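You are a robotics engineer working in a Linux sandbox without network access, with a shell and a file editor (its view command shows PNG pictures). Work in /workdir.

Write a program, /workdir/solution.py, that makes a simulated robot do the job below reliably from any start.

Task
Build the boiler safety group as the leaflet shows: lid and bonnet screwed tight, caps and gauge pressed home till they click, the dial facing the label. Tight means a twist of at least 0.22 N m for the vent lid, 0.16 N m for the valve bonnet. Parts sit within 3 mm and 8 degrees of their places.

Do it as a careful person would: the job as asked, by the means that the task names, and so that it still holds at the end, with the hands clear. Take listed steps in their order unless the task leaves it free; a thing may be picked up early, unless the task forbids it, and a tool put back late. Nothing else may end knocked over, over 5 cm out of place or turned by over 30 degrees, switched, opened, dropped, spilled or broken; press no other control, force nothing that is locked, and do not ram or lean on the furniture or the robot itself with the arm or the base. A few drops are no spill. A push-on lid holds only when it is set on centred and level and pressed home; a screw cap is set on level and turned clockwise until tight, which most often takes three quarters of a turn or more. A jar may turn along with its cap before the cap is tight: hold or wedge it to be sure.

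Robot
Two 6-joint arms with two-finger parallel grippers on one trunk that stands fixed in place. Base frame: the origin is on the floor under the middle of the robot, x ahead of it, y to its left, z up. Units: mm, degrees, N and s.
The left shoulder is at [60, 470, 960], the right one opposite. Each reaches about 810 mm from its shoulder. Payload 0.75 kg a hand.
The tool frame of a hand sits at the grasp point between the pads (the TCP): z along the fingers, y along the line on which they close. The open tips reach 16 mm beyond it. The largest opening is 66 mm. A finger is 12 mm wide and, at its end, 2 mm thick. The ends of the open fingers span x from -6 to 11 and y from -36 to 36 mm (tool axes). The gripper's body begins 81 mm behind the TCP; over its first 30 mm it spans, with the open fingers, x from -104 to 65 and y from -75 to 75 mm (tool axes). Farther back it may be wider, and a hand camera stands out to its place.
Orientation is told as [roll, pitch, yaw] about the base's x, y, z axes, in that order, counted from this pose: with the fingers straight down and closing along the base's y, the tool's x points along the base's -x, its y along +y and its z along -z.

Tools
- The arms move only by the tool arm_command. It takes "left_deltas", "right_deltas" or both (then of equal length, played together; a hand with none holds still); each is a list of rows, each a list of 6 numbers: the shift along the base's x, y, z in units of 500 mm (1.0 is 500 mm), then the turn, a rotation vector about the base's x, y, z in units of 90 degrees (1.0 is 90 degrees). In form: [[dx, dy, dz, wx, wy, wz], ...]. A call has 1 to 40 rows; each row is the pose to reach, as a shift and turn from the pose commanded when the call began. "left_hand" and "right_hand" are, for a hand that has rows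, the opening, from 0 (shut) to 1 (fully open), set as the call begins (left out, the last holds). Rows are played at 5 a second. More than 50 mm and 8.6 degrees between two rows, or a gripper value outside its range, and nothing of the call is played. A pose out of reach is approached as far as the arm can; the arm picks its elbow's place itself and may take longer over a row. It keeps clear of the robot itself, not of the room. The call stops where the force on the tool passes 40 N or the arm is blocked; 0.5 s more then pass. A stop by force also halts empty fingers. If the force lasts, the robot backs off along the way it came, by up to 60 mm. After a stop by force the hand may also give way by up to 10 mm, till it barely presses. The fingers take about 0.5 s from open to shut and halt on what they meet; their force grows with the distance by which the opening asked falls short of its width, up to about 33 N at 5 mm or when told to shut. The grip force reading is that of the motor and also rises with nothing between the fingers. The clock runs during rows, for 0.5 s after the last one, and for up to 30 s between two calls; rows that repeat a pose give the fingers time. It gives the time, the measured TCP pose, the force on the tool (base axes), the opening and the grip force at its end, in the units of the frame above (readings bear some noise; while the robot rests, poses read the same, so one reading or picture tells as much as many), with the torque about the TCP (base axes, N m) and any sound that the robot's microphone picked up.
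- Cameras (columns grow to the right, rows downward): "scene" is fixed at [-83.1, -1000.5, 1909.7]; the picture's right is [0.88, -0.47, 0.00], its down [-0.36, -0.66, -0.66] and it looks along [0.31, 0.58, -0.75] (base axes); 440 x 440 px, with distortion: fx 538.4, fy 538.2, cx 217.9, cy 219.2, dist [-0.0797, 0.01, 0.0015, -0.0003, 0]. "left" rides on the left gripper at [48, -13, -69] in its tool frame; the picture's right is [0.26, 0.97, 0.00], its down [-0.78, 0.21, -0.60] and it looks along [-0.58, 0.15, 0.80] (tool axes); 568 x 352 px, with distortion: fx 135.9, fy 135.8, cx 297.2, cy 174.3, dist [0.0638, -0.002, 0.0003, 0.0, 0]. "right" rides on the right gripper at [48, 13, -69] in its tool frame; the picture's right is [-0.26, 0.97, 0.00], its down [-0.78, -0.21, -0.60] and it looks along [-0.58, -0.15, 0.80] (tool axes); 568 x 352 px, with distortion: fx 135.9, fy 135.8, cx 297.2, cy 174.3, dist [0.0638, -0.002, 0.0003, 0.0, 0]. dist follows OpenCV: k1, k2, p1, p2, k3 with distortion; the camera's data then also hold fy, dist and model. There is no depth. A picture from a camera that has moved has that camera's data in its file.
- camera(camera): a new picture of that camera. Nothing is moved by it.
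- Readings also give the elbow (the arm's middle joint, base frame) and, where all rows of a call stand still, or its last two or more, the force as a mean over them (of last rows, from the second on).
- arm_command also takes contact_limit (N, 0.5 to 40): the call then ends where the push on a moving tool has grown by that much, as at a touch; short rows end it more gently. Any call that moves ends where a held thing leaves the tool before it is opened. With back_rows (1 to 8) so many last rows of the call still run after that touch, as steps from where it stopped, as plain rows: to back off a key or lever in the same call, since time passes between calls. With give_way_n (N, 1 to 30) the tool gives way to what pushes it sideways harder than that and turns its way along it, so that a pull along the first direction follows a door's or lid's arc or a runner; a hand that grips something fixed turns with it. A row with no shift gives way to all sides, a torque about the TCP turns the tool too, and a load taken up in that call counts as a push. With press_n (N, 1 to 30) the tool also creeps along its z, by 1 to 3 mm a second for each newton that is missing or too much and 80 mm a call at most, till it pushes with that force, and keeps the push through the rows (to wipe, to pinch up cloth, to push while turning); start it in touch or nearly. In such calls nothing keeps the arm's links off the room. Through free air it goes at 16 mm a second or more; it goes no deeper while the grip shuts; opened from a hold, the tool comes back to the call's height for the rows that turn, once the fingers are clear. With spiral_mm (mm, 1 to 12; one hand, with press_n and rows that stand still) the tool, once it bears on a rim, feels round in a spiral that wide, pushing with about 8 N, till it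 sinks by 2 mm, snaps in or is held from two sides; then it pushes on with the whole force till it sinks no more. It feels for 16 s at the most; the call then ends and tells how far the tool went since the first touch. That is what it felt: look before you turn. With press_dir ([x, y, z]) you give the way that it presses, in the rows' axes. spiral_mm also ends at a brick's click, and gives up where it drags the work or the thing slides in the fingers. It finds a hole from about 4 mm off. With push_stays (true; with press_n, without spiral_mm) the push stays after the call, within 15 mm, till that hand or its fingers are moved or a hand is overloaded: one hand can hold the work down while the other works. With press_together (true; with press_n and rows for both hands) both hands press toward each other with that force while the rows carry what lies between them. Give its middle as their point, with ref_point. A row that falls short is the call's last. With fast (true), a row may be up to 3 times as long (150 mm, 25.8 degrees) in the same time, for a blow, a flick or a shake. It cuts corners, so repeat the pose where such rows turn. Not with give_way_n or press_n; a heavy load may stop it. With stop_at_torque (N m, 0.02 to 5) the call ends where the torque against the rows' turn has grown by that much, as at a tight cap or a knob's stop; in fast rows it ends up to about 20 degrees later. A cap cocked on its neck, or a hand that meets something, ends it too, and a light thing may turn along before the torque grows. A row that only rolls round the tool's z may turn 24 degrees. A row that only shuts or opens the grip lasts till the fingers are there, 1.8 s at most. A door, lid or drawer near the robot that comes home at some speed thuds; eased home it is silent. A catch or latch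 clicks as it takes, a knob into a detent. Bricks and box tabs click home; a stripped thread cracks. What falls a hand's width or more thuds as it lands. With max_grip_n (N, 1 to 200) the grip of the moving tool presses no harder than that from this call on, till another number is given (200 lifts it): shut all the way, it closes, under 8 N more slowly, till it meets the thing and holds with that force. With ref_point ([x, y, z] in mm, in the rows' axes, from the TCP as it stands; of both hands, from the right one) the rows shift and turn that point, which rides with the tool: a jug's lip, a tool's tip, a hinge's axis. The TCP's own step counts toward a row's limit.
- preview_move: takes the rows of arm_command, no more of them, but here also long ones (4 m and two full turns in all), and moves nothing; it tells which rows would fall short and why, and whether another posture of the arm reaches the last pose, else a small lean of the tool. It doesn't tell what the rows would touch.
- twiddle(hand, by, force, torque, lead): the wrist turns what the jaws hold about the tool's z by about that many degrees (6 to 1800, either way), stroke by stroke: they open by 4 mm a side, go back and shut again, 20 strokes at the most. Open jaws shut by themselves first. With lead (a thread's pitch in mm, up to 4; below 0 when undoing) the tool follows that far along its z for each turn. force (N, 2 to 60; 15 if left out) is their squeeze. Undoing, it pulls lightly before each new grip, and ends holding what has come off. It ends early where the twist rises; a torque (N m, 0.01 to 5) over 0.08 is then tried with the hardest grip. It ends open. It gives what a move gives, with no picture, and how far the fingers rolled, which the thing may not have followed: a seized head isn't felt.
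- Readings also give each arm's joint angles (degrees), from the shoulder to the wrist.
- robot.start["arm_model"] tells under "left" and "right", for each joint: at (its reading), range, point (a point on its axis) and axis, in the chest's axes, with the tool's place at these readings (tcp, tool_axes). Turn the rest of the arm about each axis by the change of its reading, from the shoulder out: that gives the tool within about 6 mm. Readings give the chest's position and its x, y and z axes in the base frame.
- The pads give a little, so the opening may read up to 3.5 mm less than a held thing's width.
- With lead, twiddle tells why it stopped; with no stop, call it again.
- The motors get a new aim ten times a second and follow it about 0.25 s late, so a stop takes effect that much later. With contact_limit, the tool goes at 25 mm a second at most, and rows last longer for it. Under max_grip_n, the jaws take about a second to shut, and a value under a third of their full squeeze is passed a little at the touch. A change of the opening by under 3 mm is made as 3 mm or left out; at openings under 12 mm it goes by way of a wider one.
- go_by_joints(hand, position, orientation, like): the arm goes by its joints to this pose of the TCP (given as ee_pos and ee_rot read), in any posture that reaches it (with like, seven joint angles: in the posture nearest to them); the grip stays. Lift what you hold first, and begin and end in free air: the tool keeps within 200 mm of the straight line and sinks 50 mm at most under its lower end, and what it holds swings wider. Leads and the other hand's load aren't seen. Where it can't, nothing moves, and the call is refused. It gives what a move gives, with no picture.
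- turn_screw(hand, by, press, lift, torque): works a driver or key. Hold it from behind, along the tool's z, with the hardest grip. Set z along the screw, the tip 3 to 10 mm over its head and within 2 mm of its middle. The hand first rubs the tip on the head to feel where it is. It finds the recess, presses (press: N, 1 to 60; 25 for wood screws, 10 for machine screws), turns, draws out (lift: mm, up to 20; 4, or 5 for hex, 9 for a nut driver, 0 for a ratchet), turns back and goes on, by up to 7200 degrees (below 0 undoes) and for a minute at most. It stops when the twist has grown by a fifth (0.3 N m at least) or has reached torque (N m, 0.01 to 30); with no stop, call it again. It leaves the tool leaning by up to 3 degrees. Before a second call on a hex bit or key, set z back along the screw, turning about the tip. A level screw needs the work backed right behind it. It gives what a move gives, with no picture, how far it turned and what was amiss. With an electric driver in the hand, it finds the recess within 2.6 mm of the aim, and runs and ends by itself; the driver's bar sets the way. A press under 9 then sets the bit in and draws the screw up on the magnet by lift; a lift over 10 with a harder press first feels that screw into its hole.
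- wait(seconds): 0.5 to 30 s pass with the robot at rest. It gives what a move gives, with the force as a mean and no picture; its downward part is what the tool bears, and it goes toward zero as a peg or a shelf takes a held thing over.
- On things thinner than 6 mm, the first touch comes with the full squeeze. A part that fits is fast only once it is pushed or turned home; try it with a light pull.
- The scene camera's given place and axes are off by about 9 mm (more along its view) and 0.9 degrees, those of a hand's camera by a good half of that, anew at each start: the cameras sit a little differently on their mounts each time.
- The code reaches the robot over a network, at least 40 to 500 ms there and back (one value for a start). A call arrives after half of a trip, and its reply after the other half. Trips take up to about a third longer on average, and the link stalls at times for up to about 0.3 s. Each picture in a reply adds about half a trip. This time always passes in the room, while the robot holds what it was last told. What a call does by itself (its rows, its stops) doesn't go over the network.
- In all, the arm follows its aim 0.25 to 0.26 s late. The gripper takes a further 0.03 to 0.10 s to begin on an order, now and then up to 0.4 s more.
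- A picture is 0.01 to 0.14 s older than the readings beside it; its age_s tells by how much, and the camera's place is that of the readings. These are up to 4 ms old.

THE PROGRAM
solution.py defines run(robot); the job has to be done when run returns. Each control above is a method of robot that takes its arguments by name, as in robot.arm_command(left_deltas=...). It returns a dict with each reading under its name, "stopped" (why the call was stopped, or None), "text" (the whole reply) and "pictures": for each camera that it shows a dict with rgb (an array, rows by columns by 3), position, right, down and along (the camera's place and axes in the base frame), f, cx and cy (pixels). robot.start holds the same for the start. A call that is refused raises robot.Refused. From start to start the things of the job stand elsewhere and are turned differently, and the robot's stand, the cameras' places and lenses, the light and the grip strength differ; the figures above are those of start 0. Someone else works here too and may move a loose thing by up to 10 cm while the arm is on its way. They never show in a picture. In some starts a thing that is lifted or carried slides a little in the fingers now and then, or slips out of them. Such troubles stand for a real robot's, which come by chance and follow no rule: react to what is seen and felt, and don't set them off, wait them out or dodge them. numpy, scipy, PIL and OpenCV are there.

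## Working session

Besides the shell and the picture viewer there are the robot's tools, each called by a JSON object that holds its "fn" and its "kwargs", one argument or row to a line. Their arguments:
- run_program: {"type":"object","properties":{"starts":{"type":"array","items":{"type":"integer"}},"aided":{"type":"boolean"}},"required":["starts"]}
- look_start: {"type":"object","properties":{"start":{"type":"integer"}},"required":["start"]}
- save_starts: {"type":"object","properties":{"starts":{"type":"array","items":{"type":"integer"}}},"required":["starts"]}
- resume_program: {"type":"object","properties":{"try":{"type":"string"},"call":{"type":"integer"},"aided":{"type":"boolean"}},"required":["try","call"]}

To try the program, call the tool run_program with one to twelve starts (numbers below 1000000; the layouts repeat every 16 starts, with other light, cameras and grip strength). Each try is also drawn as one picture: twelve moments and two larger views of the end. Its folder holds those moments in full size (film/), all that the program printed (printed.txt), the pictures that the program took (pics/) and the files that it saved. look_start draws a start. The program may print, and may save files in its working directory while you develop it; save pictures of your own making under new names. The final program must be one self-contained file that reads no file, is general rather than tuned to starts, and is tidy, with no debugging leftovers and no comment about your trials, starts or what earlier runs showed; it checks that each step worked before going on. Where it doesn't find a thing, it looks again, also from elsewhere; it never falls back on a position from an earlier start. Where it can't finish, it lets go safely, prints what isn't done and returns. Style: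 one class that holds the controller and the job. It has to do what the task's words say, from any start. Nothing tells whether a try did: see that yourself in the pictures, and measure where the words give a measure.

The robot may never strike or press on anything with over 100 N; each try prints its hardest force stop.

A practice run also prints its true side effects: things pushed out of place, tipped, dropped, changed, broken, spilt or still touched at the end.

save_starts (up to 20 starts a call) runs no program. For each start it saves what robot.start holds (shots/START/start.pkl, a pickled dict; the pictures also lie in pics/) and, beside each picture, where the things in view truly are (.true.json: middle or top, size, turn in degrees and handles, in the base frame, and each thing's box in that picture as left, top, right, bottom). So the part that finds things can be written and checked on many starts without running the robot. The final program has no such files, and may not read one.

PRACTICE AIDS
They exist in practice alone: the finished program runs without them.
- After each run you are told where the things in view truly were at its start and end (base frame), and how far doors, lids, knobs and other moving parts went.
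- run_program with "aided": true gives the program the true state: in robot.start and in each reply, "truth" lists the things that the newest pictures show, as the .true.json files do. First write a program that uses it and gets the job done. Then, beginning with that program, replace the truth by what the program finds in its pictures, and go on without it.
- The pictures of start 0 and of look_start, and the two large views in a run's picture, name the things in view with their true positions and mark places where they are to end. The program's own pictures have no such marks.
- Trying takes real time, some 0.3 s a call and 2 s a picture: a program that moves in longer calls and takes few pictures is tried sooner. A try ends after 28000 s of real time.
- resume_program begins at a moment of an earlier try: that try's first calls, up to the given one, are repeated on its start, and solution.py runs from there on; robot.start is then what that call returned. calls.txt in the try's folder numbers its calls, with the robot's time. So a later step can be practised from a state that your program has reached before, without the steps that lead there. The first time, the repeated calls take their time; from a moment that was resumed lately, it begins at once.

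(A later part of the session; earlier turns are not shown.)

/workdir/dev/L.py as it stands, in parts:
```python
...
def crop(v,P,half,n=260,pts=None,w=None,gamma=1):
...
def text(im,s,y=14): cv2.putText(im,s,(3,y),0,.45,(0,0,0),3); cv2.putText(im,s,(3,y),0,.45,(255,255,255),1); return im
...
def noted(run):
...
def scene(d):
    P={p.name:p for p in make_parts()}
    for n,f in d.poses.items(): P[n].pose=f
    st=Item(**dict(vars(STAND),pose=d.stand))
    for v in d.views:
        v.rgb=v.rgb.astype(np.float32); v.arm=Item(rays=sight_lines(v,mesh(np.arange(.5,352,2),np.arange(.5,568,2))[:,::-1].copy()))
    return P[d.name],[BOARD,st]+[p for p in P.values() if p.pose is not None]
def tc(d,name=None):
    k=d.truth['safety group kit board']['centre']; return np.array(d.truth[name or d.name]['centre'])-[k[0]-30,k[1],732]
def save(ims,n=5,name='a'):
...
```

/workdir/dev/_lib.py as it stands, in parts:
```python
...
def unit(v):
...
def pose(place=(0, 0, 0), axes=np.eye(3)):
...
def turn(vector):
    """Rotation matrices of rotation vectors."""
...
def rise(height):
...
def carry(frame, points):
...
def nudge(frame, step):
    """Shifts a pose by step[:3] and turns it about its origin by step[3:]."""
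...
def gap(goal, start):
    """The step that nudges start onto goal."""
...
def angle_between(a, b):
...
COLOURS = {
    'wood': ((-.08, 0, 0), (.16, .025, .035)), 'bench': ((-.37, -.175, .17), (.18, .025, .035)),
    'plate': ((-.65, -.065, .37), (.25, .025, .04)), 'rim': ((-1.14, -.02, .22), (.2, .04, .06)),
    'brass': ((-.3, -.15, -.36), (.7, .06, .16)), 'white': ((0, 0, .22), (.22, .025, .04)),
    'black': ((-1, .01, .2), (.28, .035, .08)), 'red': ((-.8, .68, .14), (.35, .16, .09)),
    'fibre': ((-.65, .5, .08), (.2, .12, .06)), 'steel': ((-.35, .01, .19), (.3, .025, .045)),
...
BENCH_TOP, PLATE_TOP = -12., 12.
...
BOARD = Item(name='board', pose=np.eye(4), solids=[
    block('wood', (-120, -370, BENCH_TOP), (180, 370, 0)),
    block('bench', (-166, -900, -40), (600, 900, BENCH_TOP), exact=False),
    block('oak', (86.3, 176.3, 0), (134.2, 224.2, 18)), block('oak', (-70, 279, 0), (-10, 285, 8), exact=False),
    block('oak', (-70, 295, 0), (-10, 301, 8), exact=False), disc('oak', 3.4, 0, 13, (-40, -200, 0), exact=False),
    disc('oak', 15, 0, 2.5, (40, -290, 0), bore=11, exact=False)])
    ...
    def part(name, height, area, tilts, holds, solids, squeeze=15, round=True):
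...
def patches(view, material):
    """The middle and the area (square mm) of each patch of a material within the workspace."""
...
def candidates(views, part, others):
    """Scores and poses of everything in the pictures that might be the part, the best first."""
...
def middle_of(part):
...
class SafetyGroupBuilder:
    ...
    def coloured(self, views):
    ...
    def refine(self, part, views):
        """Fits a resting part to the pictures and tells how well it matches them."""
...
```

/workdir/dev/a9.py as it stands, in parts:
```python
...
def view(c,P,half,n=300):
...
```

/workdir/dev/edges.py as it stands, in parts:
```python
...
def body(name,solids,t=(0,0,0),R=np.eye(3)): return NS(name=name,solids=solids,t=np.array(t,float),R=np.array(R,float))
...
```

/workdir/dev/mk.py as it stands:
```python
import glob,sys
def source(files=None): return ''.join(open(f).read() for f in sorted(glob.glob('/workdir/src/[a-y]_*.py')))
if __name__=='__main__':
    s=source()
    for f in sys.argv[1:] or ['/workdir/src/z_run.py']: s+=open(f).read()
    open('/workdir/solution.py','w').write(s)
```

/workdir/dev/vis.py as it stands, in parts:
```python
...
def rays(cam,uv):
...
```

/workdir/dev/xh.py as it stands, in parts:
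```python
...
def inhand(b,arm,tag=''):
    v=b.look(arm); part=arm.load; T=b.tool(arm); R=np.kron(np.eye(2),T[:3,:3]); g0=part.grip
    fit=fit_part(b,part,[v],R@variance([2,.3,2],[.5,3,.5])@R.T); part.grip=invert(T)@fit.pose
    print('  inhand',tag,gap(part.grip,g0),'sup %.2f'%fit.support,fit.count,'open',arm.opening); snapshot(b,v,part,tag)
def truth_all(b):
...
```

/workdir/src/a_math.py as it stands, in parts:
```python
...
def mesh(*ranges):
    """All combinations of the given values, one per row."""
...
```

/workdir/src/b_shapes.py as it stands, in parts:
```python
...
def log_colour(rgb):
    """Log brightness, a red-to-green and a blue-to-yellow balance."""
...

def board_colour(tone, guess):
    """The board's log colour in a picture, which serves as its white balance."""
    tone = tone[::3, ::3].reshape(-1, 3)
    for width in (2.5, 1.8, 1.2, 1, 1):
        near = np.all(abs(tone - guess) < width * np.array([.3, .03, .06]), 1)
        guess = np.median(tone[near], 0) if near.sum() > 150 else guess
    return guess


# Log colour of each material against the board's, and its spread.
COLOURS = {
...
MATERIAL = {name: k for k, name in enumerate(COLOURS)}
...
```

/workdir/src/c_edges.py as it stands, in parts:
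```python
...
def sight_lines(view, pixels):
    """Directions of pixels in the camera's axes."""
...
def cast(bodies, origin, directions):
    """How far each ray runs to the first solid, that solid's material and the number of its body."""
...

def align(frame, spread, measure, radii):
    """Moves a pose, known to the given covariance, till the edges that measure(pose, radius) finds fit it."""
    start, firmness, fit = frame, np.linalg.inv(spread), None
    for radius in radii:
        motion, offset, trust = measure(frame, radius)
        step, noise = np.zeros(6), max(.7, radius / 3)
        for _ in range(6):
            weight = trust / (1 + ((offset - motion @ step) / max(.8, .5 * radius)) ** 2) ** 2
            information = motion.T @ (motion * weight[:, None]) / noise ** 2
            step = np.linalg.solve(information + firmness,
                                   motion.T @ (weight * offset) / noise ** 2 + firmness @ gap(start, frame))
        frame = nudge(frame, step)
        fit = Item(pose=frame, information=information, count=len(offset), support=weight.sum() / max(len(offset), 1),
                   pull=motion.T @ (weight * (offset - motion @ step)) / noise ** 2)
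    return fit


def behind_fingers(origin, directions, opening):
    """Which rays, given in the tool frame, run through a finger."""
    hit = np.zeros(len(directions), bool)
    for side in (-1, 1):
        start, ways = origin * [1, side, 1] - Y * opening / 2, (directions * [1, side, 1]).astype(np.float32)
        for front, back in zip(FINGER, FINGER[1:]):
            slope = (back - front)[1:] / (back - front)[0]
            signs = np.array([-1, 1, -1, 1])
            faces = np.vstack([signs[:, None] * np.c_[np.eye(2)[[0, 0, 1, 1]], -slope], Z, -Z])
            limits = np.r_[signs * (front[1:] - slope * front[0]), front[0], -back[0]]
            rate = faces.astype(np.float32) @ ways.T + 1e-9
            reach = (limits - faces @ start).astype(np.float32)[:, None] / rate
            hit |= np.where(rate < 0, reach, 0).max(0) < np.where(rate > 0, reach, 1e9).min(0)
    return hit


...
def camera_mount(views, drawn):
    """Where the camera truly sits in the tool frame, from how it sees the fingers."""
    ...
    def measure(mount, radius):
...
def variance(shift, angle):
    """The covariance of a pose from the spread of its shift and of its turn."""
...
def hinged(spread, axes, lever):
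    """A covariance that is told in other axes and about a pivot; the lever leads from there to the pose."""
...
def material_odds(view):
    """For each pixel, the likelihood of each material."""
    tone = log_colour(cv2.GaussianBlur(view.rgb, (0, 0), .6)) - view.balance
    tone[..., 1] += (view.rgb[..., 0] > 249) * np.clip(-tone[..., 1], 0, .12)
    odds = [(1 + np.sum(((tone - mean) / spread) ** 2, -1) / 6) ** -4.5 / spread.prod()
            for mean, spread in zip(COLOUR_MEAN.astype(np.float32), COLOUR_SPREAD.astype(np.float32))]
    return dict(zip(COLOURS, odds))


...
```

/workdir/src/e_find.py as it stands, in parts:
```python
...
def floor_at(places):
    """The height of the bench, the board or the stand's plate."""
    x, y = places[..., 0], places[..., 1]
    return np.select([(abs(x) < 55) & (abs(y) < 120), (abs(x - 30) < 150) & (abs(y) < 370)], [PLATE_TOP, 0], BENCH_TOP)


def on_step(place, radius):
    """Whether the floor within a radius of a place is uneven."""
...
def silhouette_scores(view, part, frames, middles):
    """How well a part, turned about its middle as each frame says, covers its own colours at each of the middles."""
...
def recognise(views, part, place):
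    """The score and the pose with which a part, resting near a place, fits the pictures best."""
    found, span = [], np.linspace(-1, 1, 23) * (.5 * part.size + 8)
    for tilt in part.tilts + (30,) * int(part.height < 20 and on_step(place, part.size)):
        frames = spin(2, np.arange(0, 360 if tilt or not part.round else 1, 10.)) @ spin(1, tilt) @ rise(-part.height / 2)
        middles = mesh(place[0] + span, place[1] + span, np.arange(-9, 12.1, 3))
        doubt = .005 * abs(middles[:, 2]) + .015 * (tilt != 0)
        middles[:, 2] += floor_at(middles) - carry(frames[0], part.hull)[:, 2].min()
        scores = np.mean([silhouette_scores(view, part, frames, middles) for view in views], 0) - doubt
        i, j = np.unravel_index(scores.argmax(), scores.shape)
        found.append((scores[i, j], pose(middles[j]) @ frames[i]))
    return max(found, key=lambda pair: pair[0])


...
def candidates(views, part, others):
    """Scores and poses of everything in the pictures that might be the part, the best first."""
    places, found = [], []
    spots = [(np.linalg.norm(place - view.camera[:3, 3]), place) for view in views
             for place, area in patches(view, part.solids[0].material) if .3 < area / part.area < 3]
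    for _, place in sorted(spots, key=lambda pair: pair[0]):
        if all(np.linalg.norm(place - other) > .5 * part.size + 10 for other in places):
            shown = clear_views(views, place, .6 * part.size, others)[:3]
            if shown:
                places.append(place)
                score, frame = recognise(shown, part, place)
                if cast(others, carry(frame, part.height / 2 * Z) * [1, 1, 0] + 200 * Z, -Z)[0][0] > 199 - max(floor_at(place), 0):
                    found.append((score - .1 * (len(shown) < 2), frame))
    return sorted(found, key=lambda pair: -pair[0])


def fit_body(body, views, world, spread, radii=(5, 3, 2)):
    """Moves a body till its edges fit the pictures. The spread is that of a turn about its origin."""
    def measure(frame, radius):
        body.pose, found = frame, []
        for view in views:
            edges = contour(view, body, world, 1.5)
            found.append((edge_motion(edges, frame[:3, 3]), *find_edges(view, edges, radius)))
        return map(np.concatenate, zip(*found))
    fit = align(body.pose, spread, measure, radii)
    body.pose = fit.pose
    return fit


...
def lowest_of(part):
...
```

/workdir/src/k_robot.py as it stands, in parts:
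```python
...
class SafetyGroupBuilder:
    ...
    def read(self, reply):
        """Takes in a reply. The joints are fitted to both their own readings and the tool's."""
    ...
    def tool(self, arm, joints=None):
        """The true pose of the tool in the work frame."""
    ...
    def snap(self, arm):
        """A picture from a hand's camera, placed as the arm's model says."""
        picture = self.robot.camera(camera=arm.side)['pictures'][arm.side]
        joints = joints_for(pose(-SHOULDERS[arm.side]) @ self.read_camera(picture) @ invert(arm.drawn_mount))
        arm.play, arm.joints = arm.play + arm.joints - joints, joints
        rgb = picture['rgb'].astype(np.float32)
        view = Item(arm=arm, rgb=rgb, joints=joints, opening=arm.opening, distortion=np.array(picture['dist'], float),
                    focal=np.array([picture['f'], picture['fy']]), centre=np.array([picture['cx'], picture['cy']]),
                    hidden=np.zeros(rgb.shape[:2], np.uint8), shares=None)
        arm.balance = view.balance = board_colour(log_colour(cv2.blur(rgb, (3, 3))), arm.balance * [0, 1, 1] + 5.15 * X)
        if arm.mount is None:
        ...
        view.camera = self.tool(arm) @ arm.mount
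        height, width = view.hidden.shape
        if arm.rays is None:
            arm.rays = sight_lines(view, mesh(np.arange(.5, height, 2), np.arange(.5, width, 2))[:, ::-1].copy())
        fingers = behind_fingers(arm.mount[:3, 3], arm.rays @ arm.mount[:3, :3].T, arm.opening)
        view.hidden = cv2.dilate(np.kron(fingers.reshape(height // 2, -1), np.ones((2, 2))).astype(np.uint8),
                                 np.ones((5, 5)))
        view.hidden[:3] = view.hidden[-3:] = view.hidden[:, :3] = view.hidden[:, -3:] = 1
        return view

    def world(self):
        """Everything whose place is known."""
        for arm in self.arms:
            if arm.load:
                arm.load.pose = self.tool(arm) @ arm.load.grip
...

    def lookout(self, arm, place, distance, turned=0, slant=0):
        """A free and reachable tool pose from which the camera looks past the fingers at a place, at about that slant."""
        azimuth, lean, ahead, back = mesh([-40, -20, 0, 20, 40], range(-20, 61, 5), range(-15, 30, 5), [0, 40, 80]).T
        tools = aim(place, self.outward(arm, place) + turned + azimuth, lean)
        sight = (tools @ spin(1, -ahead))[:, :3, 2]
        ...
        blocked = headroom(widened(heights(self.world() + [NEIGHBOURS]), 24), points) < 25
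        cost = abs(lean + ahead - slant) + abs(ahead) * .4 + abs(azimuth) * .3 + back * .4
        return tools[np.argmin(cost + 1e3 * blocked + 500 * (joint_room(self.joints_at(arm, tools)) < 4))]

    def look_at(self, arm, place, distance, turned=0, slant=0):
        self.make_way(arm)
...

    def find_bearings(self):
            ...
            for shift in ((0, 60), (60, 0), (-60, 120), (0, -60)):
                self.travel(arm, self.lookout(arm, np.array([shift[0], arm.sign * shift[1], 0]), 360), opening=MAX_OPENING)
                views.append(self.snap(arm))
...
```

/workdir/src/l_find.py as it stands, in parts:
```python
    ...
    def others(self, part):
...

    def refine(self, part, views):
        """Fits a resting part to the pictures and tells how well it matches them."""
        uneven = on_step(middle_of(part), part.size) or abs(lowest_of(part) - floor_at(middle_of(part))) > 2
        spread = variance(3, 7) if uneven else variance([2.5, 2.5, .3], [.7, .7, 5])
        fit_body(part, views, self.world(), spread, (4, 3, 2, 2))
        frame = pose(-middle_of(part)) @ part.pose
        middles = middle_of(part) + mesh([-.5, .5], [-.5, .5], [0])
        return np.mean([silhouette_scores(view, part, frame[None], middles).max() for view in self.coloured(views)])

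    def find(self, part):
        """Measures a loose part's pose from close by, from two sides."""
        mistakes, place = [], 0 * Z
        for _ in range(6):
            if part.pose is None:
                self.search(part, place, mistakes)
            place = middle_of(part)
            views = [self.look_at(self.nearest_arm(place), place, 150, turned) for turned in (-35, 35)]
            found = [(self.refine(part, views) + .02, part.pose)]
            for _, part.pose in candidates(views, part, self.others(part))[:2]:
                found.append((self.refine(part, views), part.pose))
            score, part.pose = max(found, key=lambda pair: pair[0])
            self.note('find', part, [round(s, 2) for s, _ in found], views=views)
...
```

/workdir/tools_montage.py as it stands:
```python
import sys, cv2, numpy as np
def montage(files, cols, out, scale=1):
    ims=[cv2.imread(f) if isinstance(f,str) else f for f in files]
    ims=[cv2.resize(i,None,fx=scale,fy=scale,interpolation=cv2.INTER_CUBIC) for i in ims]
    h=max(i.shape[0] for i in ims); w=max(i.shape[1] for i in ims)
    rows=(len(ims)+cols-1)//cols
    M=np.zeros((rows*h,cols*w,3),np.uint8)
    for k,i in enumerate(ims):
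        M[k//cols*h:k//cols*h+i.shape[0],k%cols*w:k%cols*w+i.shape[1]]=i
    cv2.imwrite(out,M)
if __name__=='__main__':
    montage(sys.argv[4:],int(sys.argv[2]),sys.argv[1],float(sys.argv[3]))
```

View /workdir/v/a.png

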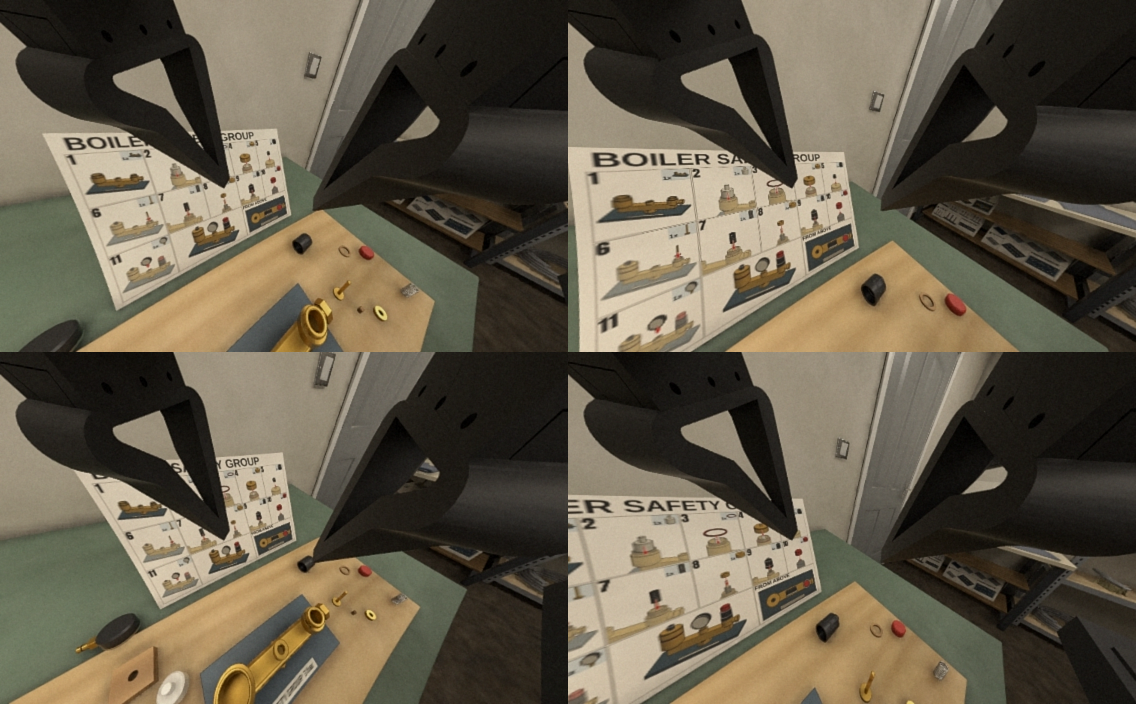

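```bash
cd /workdir/src; python - <<'E'
s=open('a_math.py').read()+open('b_shapes.py').read()
for f in ('a_math.py','b_shapes.py','c_edges.py'):
    s=open(f).read()
    if 'def board_colour' in s:
        i=s.index('def board_colour'); j=s.index('# Log colour of each material')
        s=s[:i]+'''def board_colour(tones):
    """The commonest log colour among pixels that ought to show the board. It serves as the white balance."""
    guess = np.median(tones, 0)
    for width in (2, 1.5, 1, 1):
        near = np.all(abs(tones - guess) < width * np.array([.3, .03, .06]), 1)
        guess = np.median(tones[near], 0) if near.any() else guess
    return guess


'''+s[j:]
        open(f,'w').write(s); print(f)
s=open('k_robot.py').read()
i=s.index("        arm.balance = view.balance = board_colour"); j=s.index("        fingers = behind_fingers(")
s=s[:i]+'''        height, width = view.hidden.shape
        if arm.rays is None:
            arm.rays = sight_lines(view, mesh(np.arange(.5, height, 2), np.arange(.5, width, 2))[:, ::-1].copy())
        view.balance = arm.balance
        if arm.mount is None:
            arm.mount = camera_mount([view], arm.drawn_mount)
        view.camera = self.tool(arm) @ arm.mount
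'''+s[j:]
s=s.replace('''view.hidden[:, -3:] = 1
        return view
''','''view.hidden[:, -3:] = 1
        expected = cast(self.world()[:2], view.camera[:3, 3], arm.rays[::7] @ view.camera[:3, :3].T)[1]
        board = (expected == MATERIAL['wood']) & (view.hidden[::2, ::2].ravel()[::7] == 0)
        if board.sum() > 80:
            arm.balance = view.balance = board_colour(log_colour(cv2.blur(rgb, (3, 3))[::2, ::2].reshape(-1, 3)[::7][board]))
        return view
''')
s=s.replace("cost = abs(lean + ahead - slant) + abs(ahead) * .4 +","cost = abs(lean + ahead - slant) + abs(ahead - 10) * .7 +")
s=s.replace("range(-15, 30, 5), [0, 40, 80]","range(-5, 30, 5), [0, 40, 80]")
s=s.replace("arm.sign * shift[1], 0]), 360), opening","arm.sign * shift[1], 0]), 320, slant=25), opening")
s=s.replace("def lookout(self, arm, place, distance, turned=0, slant=0)","def lookout(self, arm, place, distance, turned=0, slant=15)").replace("def look_at(self, arm, place, distance, turned=0, slant=0)","def look_at(self, arm, place, distance, turned=0, slant=15)")
open('k_robot.py','w').write(s)
E
cd ../dev; cat > g3.py <<'E'
from L import *
runs=sys.argv[2:] or [20,22,23,24,27,28,29,30,31]
names=sys.argv[1].split(',')
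ims=[]
for s in runs:
    for d in noted(f'029_start{s}'):
        if d.name.split()[-1] not in names and d.name not in names: continue
        d.poses={d.name:d.poses[d.name]}; p,w=scene(d); c=tc(d)
        for v in d.views: ims.append(text(crop(v,c,p.size*1.3+4,150,gamma=.8),f"{s} t{d.truth[d.name]['tilt']}"))
save(ims,10)
E
python g3.py spring,'vent cap',gauge,bonnet
```

```text
b_shapes.py
```

View /workdir/v/a.png

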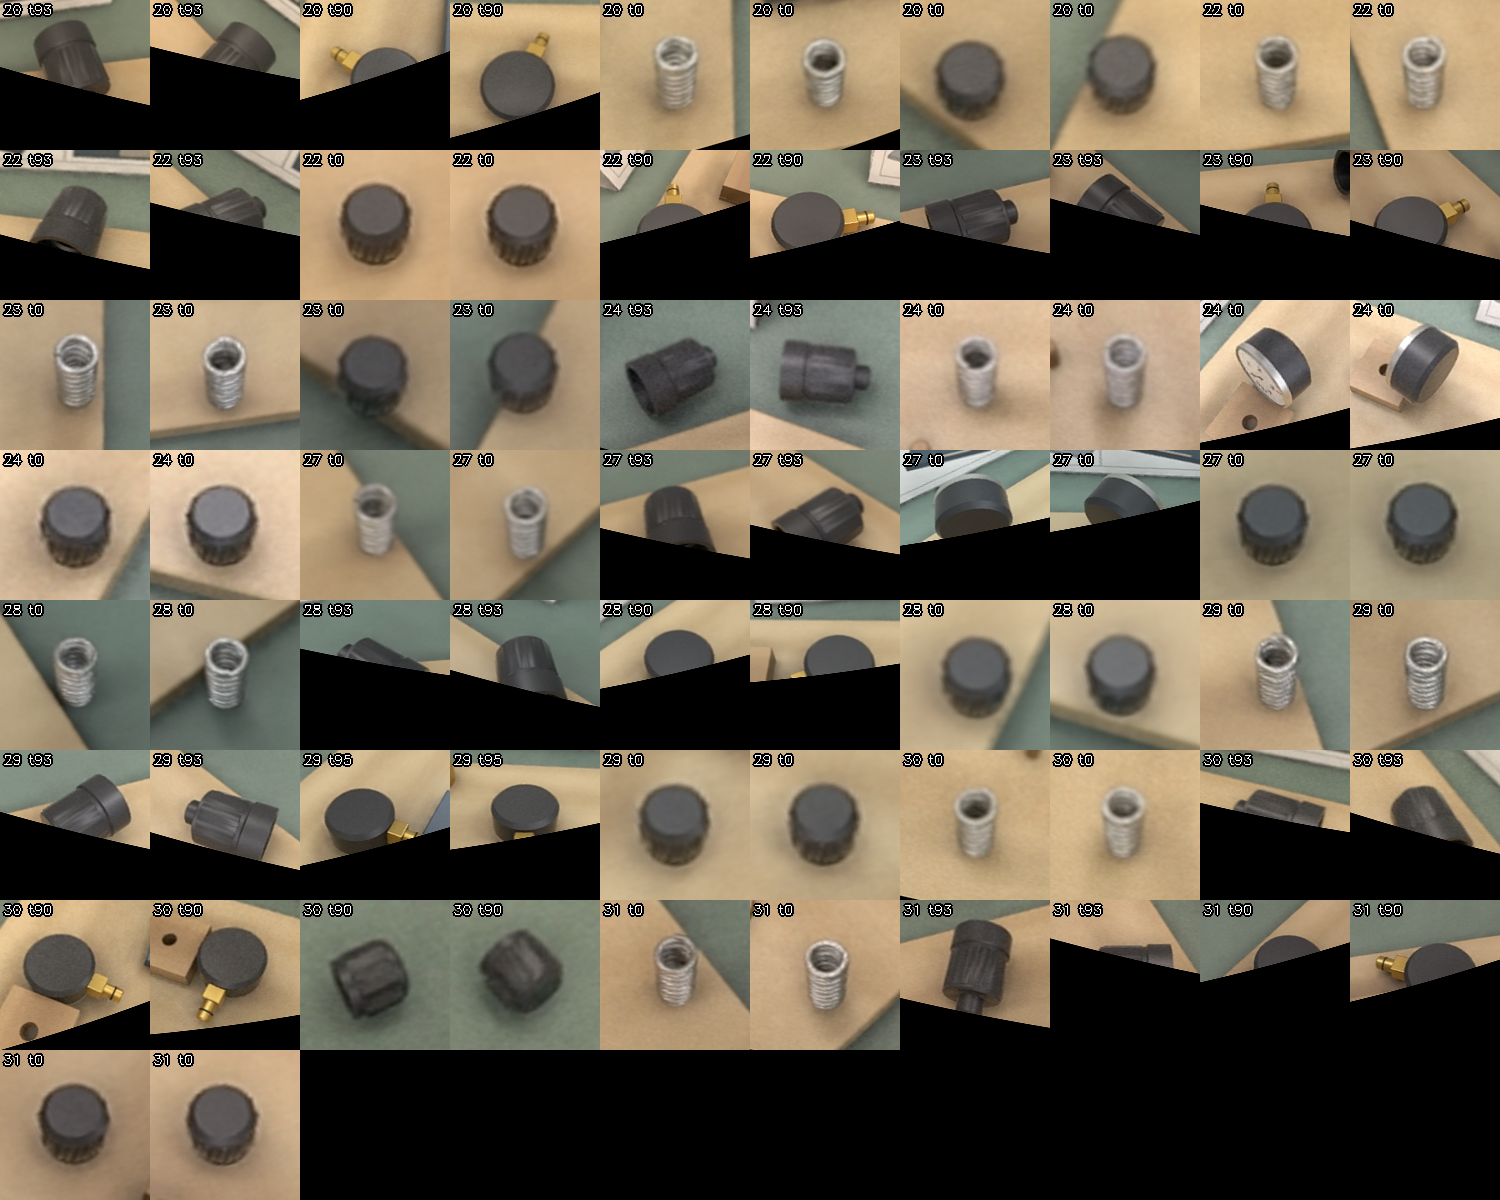

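```bash
cd /workdir/dev; cat > g4.py <<'E'
from L import *
names=sys.argv[1].split(',')
runs=sys.argv[2:] or [f'029_start{s}' for s in (20,22,23,24,27,28,29,30,31)]
res={}
for s in runs:
    for d in noted(s):
        if d.tag not in('data','find') or names!=['all'] and d.name.split()[-1] not in names and d.name not in names: continue
        b=SafetyGroupBuilder.__new__(SafetyGroupBuilder); b.arms=[]; d.poses={}; p,w=scene(d); c=tc(d); b.stand=w[1]; b.parts={p.name:p}
        V=b.coloured(d.views); C=candidates(V,p,w[1:]); F=[]
        for s0,p.pose in C[:3]: F.append((b.refine(p,V),s0,p.pose))
        if not F: res.setdefault(d.name,[]).append(s[-2:]+' none'); continue
        F.sort(key=lambda a:-a[0]); p.pose=F[0][2]; h=carry(p.pose,p.hull); e=middle_of(p)-c; tilt=angle_between(p.pose[:3,2],Z); tt=d.truth[d.name]['tilt']
        res.setdefault(d.name,[]).append(f"{s[-2:]} {F[0][0]:.2f}"+(f"/{F[1][0]:.2f}" if len(F)>1 else '')+(f' E{e.round()}' if np.linalg.norm(e)>2 else '')+(f' T{tilt:.0f}/{tt}' if abs(tilt-tt)>3 else ''))
for n,r in res.items(): print(n,' | '.join(r))
E
python g4.py spring,cap,float & python g4.py washer,lid,spindle,collar; wait
```

```text
valve spindle 20 none | 22 0.40/0.40 | 23 0.83/0.32 | 24 0.67/0.33 | 27 0.81 E[-2. -0.  1.] | 28 0.81/0.16 | 29 0.81 | 30 0.81 | 31 0.66
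spring collar 20 none | 22 none | 23 0.81/0.60 | 24 0.52 | 27 0.80 | 28 0.67/0.57 | 29 0.76/0.20 | 30 0.82 | 31 0.75
fibre washer 20 0.68 | 22 0.70 | 23 0.67 | 24 0.72 | 27 0.68 | 28 0.70 | 29 0.70 | 30 0.45 E[ 2. -1. -7.] | 31 0.67
vent lid 20 0.83 | 22 0.83 | 23 none | 24 0.77 | 27 0.69 | 28 0.84 E[ 2.  0. -1.] | 29 0.44 E[ 3.  1. -1.] T84/0 | 30 0.85 | 31 0.67
valve cap 20 0.69 | 22 0.68 | 23 0.70 | 24 0.65 | 27 0.70 T6/0 | 28 0.69 | 29 0.68 | 30 0.68 E[-2. -0. -1.] T5/33 | 31 0.68
float 20 0.78/0.09 | 22 0.77 | 23 0.75 | 24 0.76 | 27 0.76 | 28 0.79 | 29 0.76 | 30 0.79 | 31 0.76
spring 20 0.57/0.17 T4/0 | 22 none | 23 0.57 | 24 0.57 E[-0. -1.  2.] T4/0 | 27 0.60 T4/0 | 28 0.52/0.12 E[ 1. -1. -2.] | 29 0.57/0.09 T3/0 | 30 0.57 T4/0 | 31 0.59
vent cap 20 0.71 E[ 1.  1. -2.] | 22 0.68/0.17 | 23 0.65 T3/0 | 24 0.67/0.04 | 27 0.69 | 28 0.67/0.14 T3/0 | 29 0.68/0.08 | 30 0.61 | 31 0.74
```

```bash
cd /workdir/dev; cat > g5.py <<'E'
from L import *
ims=[]
for s,n in ((20,'valve spindle'),(22,'valve spindle'),(20,'spring collar'),(22,'spring collar'),(24,'spring collar'),(23,'vent lid'),(29,'vent lid'),(30,'fibre washer'),(22,'spring'),(30,'valve cap')):
    d=[d for d in noted(f'029_start{s}') if d.name==n][0]
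    b=SafetyGroupBuilder.__new__(SafetyGroupBuilder); b.arms=[]; d.poses={}; p,w=scene(d); c=tc(d); b.stand=w[1]; b.parts={p.name:p}; V=b.coloured(d.views)
    for v in V:
        ims.append(text(crop(v,c,p.size*1.5+8,150,gamma=.8),f"{s} {n[-6:]}")); print(s,n,c,v.balance,'sup %.2f'%v.support,[(pl.round(),round(a)) for pl,a in patches(v,p.solids[0].material) if np.linalg.norm(pl-c)<50])
        u=Item(**vars(v)); u.rgb=np.dstack([255*v.shares[p.solids[0].material]]*3); ims.append(crop(u,c,p.size*1.5+8,150))
save(ims,8)
E
python g5.py
```

```text
20 valve spindle [  33. -171.   30.] [ 5.15  0.02 -0.14] sup 0.83 []
20 valve spindle [  33. -171.   30.] [ 5.11  0.02 -0.16] sup 0.59 [(array([  72., -154.,   10.]), 12)]
22 valve spindle [  -7. -271.   30.] [ 5.1   0.   -0.12] sup 0.95 [(array([ -45., -287.,   10.]), 5), (array([  12., -232.,   10.]), 7), (array([  34., -287.,   10.]), 74)]
22 valve spindle [  -7. -271.   30.] [ 5.13  0.01 -0.13] sup 0.65 [(array([ -22., -305.,   10.]), 23), (array([ -28., -287.,   10.]), 433), (array([ -19., -303.,   10.]), 5), (array([ -42., -272.,   10.]), 4), (array([ -16., -301.,   10.]), 6), (array([ -39., -266.,   10.]), 5), (array([ -28., -268.,   10.]), 40), (array([ -42., -252.,   10.]), 5), (array([ -41., -248.,   10.]), 13), (array([  -4., -267.,   10.]), 752), (array([ -29., -252.,   10.]), 54), (array([ -36., -248.,   10.]), 10), (array([ -21., -262.,   10.]), 7), (array([ -30., -243.,   10.]), 24), (array([ -23., -237.,   10.]), 43), (array([  13., -233.,   10.]), 16), (array([  28., -250.,   10.]), 14), (array([  26., -242.,   10.]), 21)]
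20 spring collar [-144. -129.   -7.] [ 5.15  0.02 -0.14] sup 0.64 [(array([-142., -169.,   10.]), 49617)]
20 spring collar [-144. -129.   -7.] [ 4.94  0.02 -0.15] sup 0.54 [(array([-104., -138.,   10.]), 24), (array([-113., -122.,   10.]), 7)]
22 spring collar [-117.  -70.    4.] [ 5.11  0.01 -0.12] sup 0.56 [(array([-124., -116.,   10.]), 52294)]
22 spring collar [-117.  -70.    4.] [ 5.11  0.01 -0.14] sup 0.56 [(array([-135.,  -55.,   10.]), 10636), (array([-107., -106.,   10.]), 9), (array([-112., -104.,   10.]), 7), (array([ -95., -109.,   10.]), 3), (array([-101., -106.,   10.]), 9), (array([-105., -101.,   10.]), 12), (array([-117.,  -95.,   10.]), 13), (array([-101.,  -99.,   10.]), 8), (array([-117.,  -87.,   10.]), 5), (array([-108.,  -87.,   10.]), 26), (array([-100.,  -91.,   10.]), 5)]
24 spring collar [  52. -145.    4.] [ 5.1   0.05 -0.24] sup 0.84 [(array([  49., -145.,   10.]), 334)]
24 spring collar [  52. -145.    4.] [ 5.27  0.05 -0.24] sup 0.80 [(array([  47., -155.,   10.]), 47), (array([  52., -146.,   10.]), 41)]
23 vent lid [114.  88.  16.] [ 5.03  0.01 -0.27] sup 0.88 [(array([127.,  77.,  10.]), 1097)]
23 vent lid [114.  88.  16.] [ 5.11  0.01 -0.28] sup 0.76 [(array([122.,  87.,  10.]), 1828)]
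29 vent lid [147.  44.  16.] [ 5.15 -0.   -0.25] sup 0.92 [(array([159.,  36.,  10.]), 1401)]
29 vent lid [147.  44.  16.] [ 5.1  -0.02 -0.29] sup 0.76 [(array([144.,  42.,  10.]), 2420)]
30 fibre washer [-40. 290.   9.] [ 5.05  0.01 -0.33] sup 0.87 [(array([-46., 296.,  10.]), 875)]
30 fibre washer [-40. 290.   9.] [ 5.22  0.   -0.34] sup 0.83 [(array([-47., 286.,  10.]), 870)]
22 spring [-100. -166.   17.] [ 5.13  0.01 -0.12] sup 0.64 []
22 spring [-100. -166.   17.] [ 5.02  0.01 -0.14] sup 0.54 []
30 valve cap [-131. -295.    4.] [ 5.06 -0.   -0.33] sup 0.84 [(array([-138., -295.,   10.]), 852)]
30 valve cap [-131. -295.    4.] [ 5.16 -0.   -0.34] sup 0.69 [(array([-134., -300.,   10.]), 907)]
```

View /workdir/v/a.png

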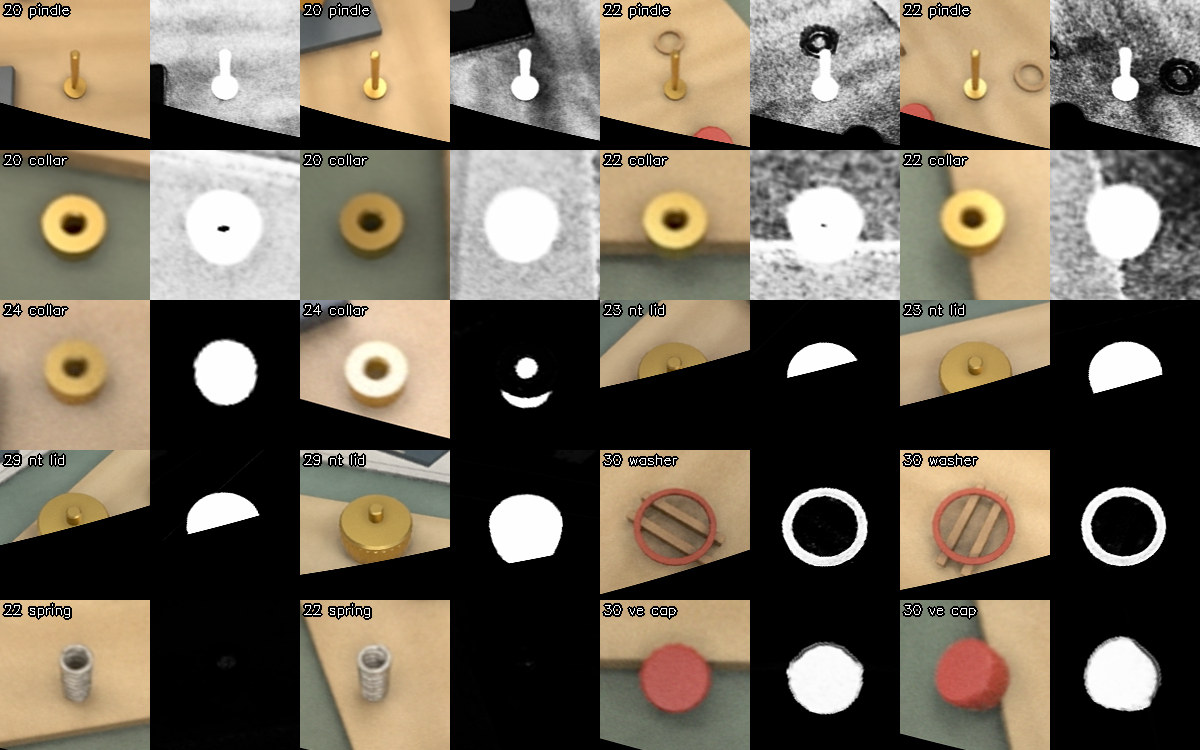

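```bash
cd /workdir/src; python - <<'E'
def sub(f,a,b,n=1):
    s=open(f).read(); assert a in s,(f,a); open(f,'w').write(s.replace(a,b))
def between(f,a,z,b):
    s=open(f).read(); i=s.index(a); j=s.index(z,i) if z else len(s); open(f,'w').write(s[:i]+b+s[j:])
between('c_edges.py','def align(','def behind_fingers','''def align(frame, spread, measure, radii, swelling=.01):
    """Moves a pose, known to the given covariance, till the edges that measure(pose, radius) finds fit it.
    All edges alike may lie outside their places by about the swelling (pixels)."""
    start, firmness, fit = frame, np.linalg.inv(spread), None
    for radius in radii:
        motion, offset, trust = measure(frame, radius)
        step, miss, noise = np.zeros(6), offset, max(.7, radius / 3)
        for _ in range(6):
            weight = trust / (1 + (miss / max(.8, .5 * radius)) ** 2) ** 2
            share = weight / (weight.sum() + (noise / swelling) ** 2)
            lever = (motion - share @ motion).T * weight / noise ** 2
            step = np.linalg.solve(lever @ motion + firmness, lever @ offset + firmness @ gap(start, frame))
            miss = offset - motion @ step - share @ (offset - motion @ step)
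        frame = nudge(frame, step)
        fit = Item(pose=frame, information=lever @ motion, pull=lever @ (offset - motion @ step), count=len(offset),
                   support=weight.sum() / max(len(offset), 1))
    return fit


''')
sub('c_edges.py','''    return dict(zip(COLOURS, odds))''','''    odds[MATERIAL['brass']] += np.float32(3000) * ((view.rgb[..., 0] > 247) & (view.rgb[..., 1] > 232))
    return dict(zip(COLOURS, odds))''')
sub('e_find.py','fit = align(body.pose, spread, measure, radii)','fit = align(body.pose, spread, measure, radii, .4)')
sub('e_find.py','''    """The height of the bench, the board or the stand's plate."""
    x, y = places[..., 0], places[..., 1]
    return np.select([(abs(x) < 55) & (abs(y) < 120), (abs(x - 30) < 150) & (abs(y) < 370)], [PLATE_TOP, 0], BENCH_TOP)''',
'''    """The height of the stand's plate, the washer's rails, the gauge's holder, the board or the bench."""
    x, y = places[..., 0], places[..., 1]
    return np.select([(abs(x) < 55) & (abs(y) < 120), (abs(x + 40) < 30) & (abs(y - 290) < 11),
                      (abs(x - 110) < 24) & (abs(y - 200) < 24), (abs(x - 30) < 150) & (abs(y) < 370)],
                     [PLATE_TOP, 8, 18, 0], BENCH_TOP)''')
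sub('e_find.py','''    """The score and the pose with which a part, resting near a place, fits the pictures best."""''','''    """For each way in which a part may rest near a place, its best score and pose; the best of them first."""''')
sub('e_find.py',"    return max(found, key=lambda pair: pair[0])\n","    return sorted(found, key=lambda pair: -pair[0])\n")
between('e_find.py','                score, frame = recognise(shown','    return sorted(found','''                for score, frame in recognise(shown, part, place):
                    middle = carry(frame, part.height / 2 * Z)
                    if cast(others, middle * [1, 1, 0] + 200 * Z, -Z)[0][0] > 199 - max(floor_at(middle), 0):
                        found.append((score - .1 * (len(shown) < 2), frame))
''')
between('l_find.py','    def refine(','    def find(','''    def refine(self, part, views):
        """Fits a resting part to the pictures, both level on the floor and free, and tells how well it matches."""
        start, middle, found = part.pose, middle_of(part), []
        tilt = angle_between(start[:3, 2], Z)
        lever, tries = start[:3, 3] - middle, []
        for rest in {abs(rest) for rest in part.tilts if abs(abs(rest) - tilt) < 12}:
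            axes = turn(unit(np.cross(Z, start[:3, 2]) + 1e-9 * X) * (rest - tilt)) @ start[:3, :3]
            part.pose = pose(middle, axes) @ rise(-part.height / 2)
            tries.append((rise(floor_at(middle) - lowest_of(part)) @ part.pose, variance([2.5, 2.5, .3], [.7, .7, 5]), 0))
        if len(views) > 1 or not tries or abs(tries[0][0][2, 3] - start[2, 3]) > 2 or abs(rest - tilt) > 3:
            spread = variance(3, 7) if len(views) > 1 else variance([2, 2, .7], [1.5, 1.5, 3])
            tries.append((start, spread, .05 if on_step(middle, part.size) else .12))
        for part.pose, spread, doubt in tries:
            fit = fit_body(part, views, self.world(), hinged(spread, np.eye(3), lever), (5, 4, 3, 2, 2))
            frame, middles = pose(-middle_of(part)) @ part.pose, middle_of(part) + mesh([-.5, .5], [-.5, .5], [0])
            cover = np.mean([silhouette_scores(view, part, frame[None], middles).max() for view in self.coloured(views)])
            found.append(((cover + fit.support - doubt) / 2, part.pose))
        score, part.pose = max(found, key=lambda pair: pair[0])
        return score

''')
sub('l_find.py','''place, 150, turned) for turned in (-35, 35)]
            found = [(self.refine(part, views) + .02, part.pose)]
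            for _, part.pose in candidates(views, part, self.others(part))[:2]:''','''place, 150, turned, 25) for turned in (-40, 40)]
            found = [(self.refine(part, views), part.pose)]
            for _, part.pose in candidates(views, part, self.others(part))[:4]:''')
E
cd ../dev; python - <<'E'
s=open('L.py').read()
s=s.replace('''mesh(np.arange(.5,352,2),np.arange(.5,568,2))[:,::-1].copy()))''','''mesh(np.arange(.5,352,2),np.arange(.5,568,2))[:,::-1].copy()))
        ex=cast([BOARD,st],v.camera[:3,3],v.arm.rays[::7]@v.camera[:3,:3].T)[1]; bd=(ex==MATERIAL['wood'])&(v.hidden[::2,::2].ravel()[::7]==0)
        if bd.sum()>80: v.balance=board_colour(log_colour(cv2.blur(v.rgb,(3,3))[::2,::2].reshape(-1,3)[::7][bd]))''')
open('L.py','w').write(s)
s=open('g4.py').read()
s=s.replace("C[:3]","C[:4]").replace('''(f"/{F[1][0]:.2f}" if len(F)>1 else '')''','''''.join(f"/{f[0]:.2f}" for f in [f for f in F if np.linalg.norm(f[2][:3,3]-p.pose[:3,3])>4 or angle_between(f[2][:3,2],p.pose[:3,2])>15][:1])''')
open('g4.py','w').write(s)
E
python g4.py spring,cap,float,gauge & python g4.py washer,lid,spindle,collar,bonnet; wait
```

```text
valve spindle 20 0.82/0.27 | 22 0.83/0.33 | 23 0.83/0.28 | 24 0.68/0.23 | 27 0.79/0.19 | 28 0.82/0.21 | 29 0.83/0.22 | 30 0.80/0.18 | 31 0.41/0.18 E[-2. -0.  0.]
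spring collar 20 0.76/0.50 | 22 0.75/0.64 | 23 0.84/0.65 | 24 0.62/0.42 | 27 0.80/0.63 | 28 0.69/0.58 | 29 0.77/0.68 | 30 0.77/0.60 | 31 0.80/0.57
valve bonnet 20 none | 22 0.54/0.31 | 23 none | 24 0.71/0.27 | 27 none | 28 none | 29 none | 30 none | 31 0.57/0.33
fibre washer 20 0.68 | 22 0.72 | 23 0.70 | 24 0.76 | 27 0.74 | 28 0.74 | 29 0.76 | 30 0.73 | 31 0.69
vent lid 20 0.64/0.30 T4/0 | 22 0.70/0.45 | 23 none | 24 0.73/0.60 | 27 0.65/0.26 | 28 0.70/0.29 | 29 0.68/0.38 | 30 0.70/0.33 | 31 0.59/0.36 E[ 1.  0. -2.] T4/0
valve cap 20 0.72/0.51 | 22 0.69/0.51 | 23 0.76/0.59 | 24 0.70/0.50 | 27 0.66/0.54 | 28 0.69/0.53 | 29 0.77/0.60 | 30 0.62/0.53 T23/33 | 31 0.73/0.55
float 20 0.77/0.39 | 22 0.83/0.39 | 23 0.79/0.40 | 24 0.77/0.37 | 27 0.77/0.38 | 28 0.84/0.36 | 29 0.78/0.47 | 30 0.40/0.22 | 31 0.76/0.37
pressure gauge 20 0.27/0.24 E[  76. -196.   -0.] | 22 0.05/0.04 E[-38. 180.  12.] T0/90 | 23 0.25/0.20 E[ 45. -94.   0.] | 24 0.55/0.05 | 27 none | 28 none | 29 none | 30 0.67/0.07 | 31 none
spring 20 0.57/0.24 | 22 0.57/0.28 | 23 0.56/0.28 | 24 0.47/0.25 | 27 0.56/0.27 | 28 0.59/0.28 | 29 0.59/0.27 | 30 0.55/0.26 | 31 0.58/0.26
vent cap 20 0.72/0.62 E[ 0.  1. -3.] | 22 0.65/0.52 | 23 0.69/0.58 T4/0 | 24 0.74/0.52 | 27 0.72/0.53 | 28 0.75/0.58 | 29 0.73/0.56 | 30 0.58/0.56 T18/90 | 31 0.71/0.53
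```

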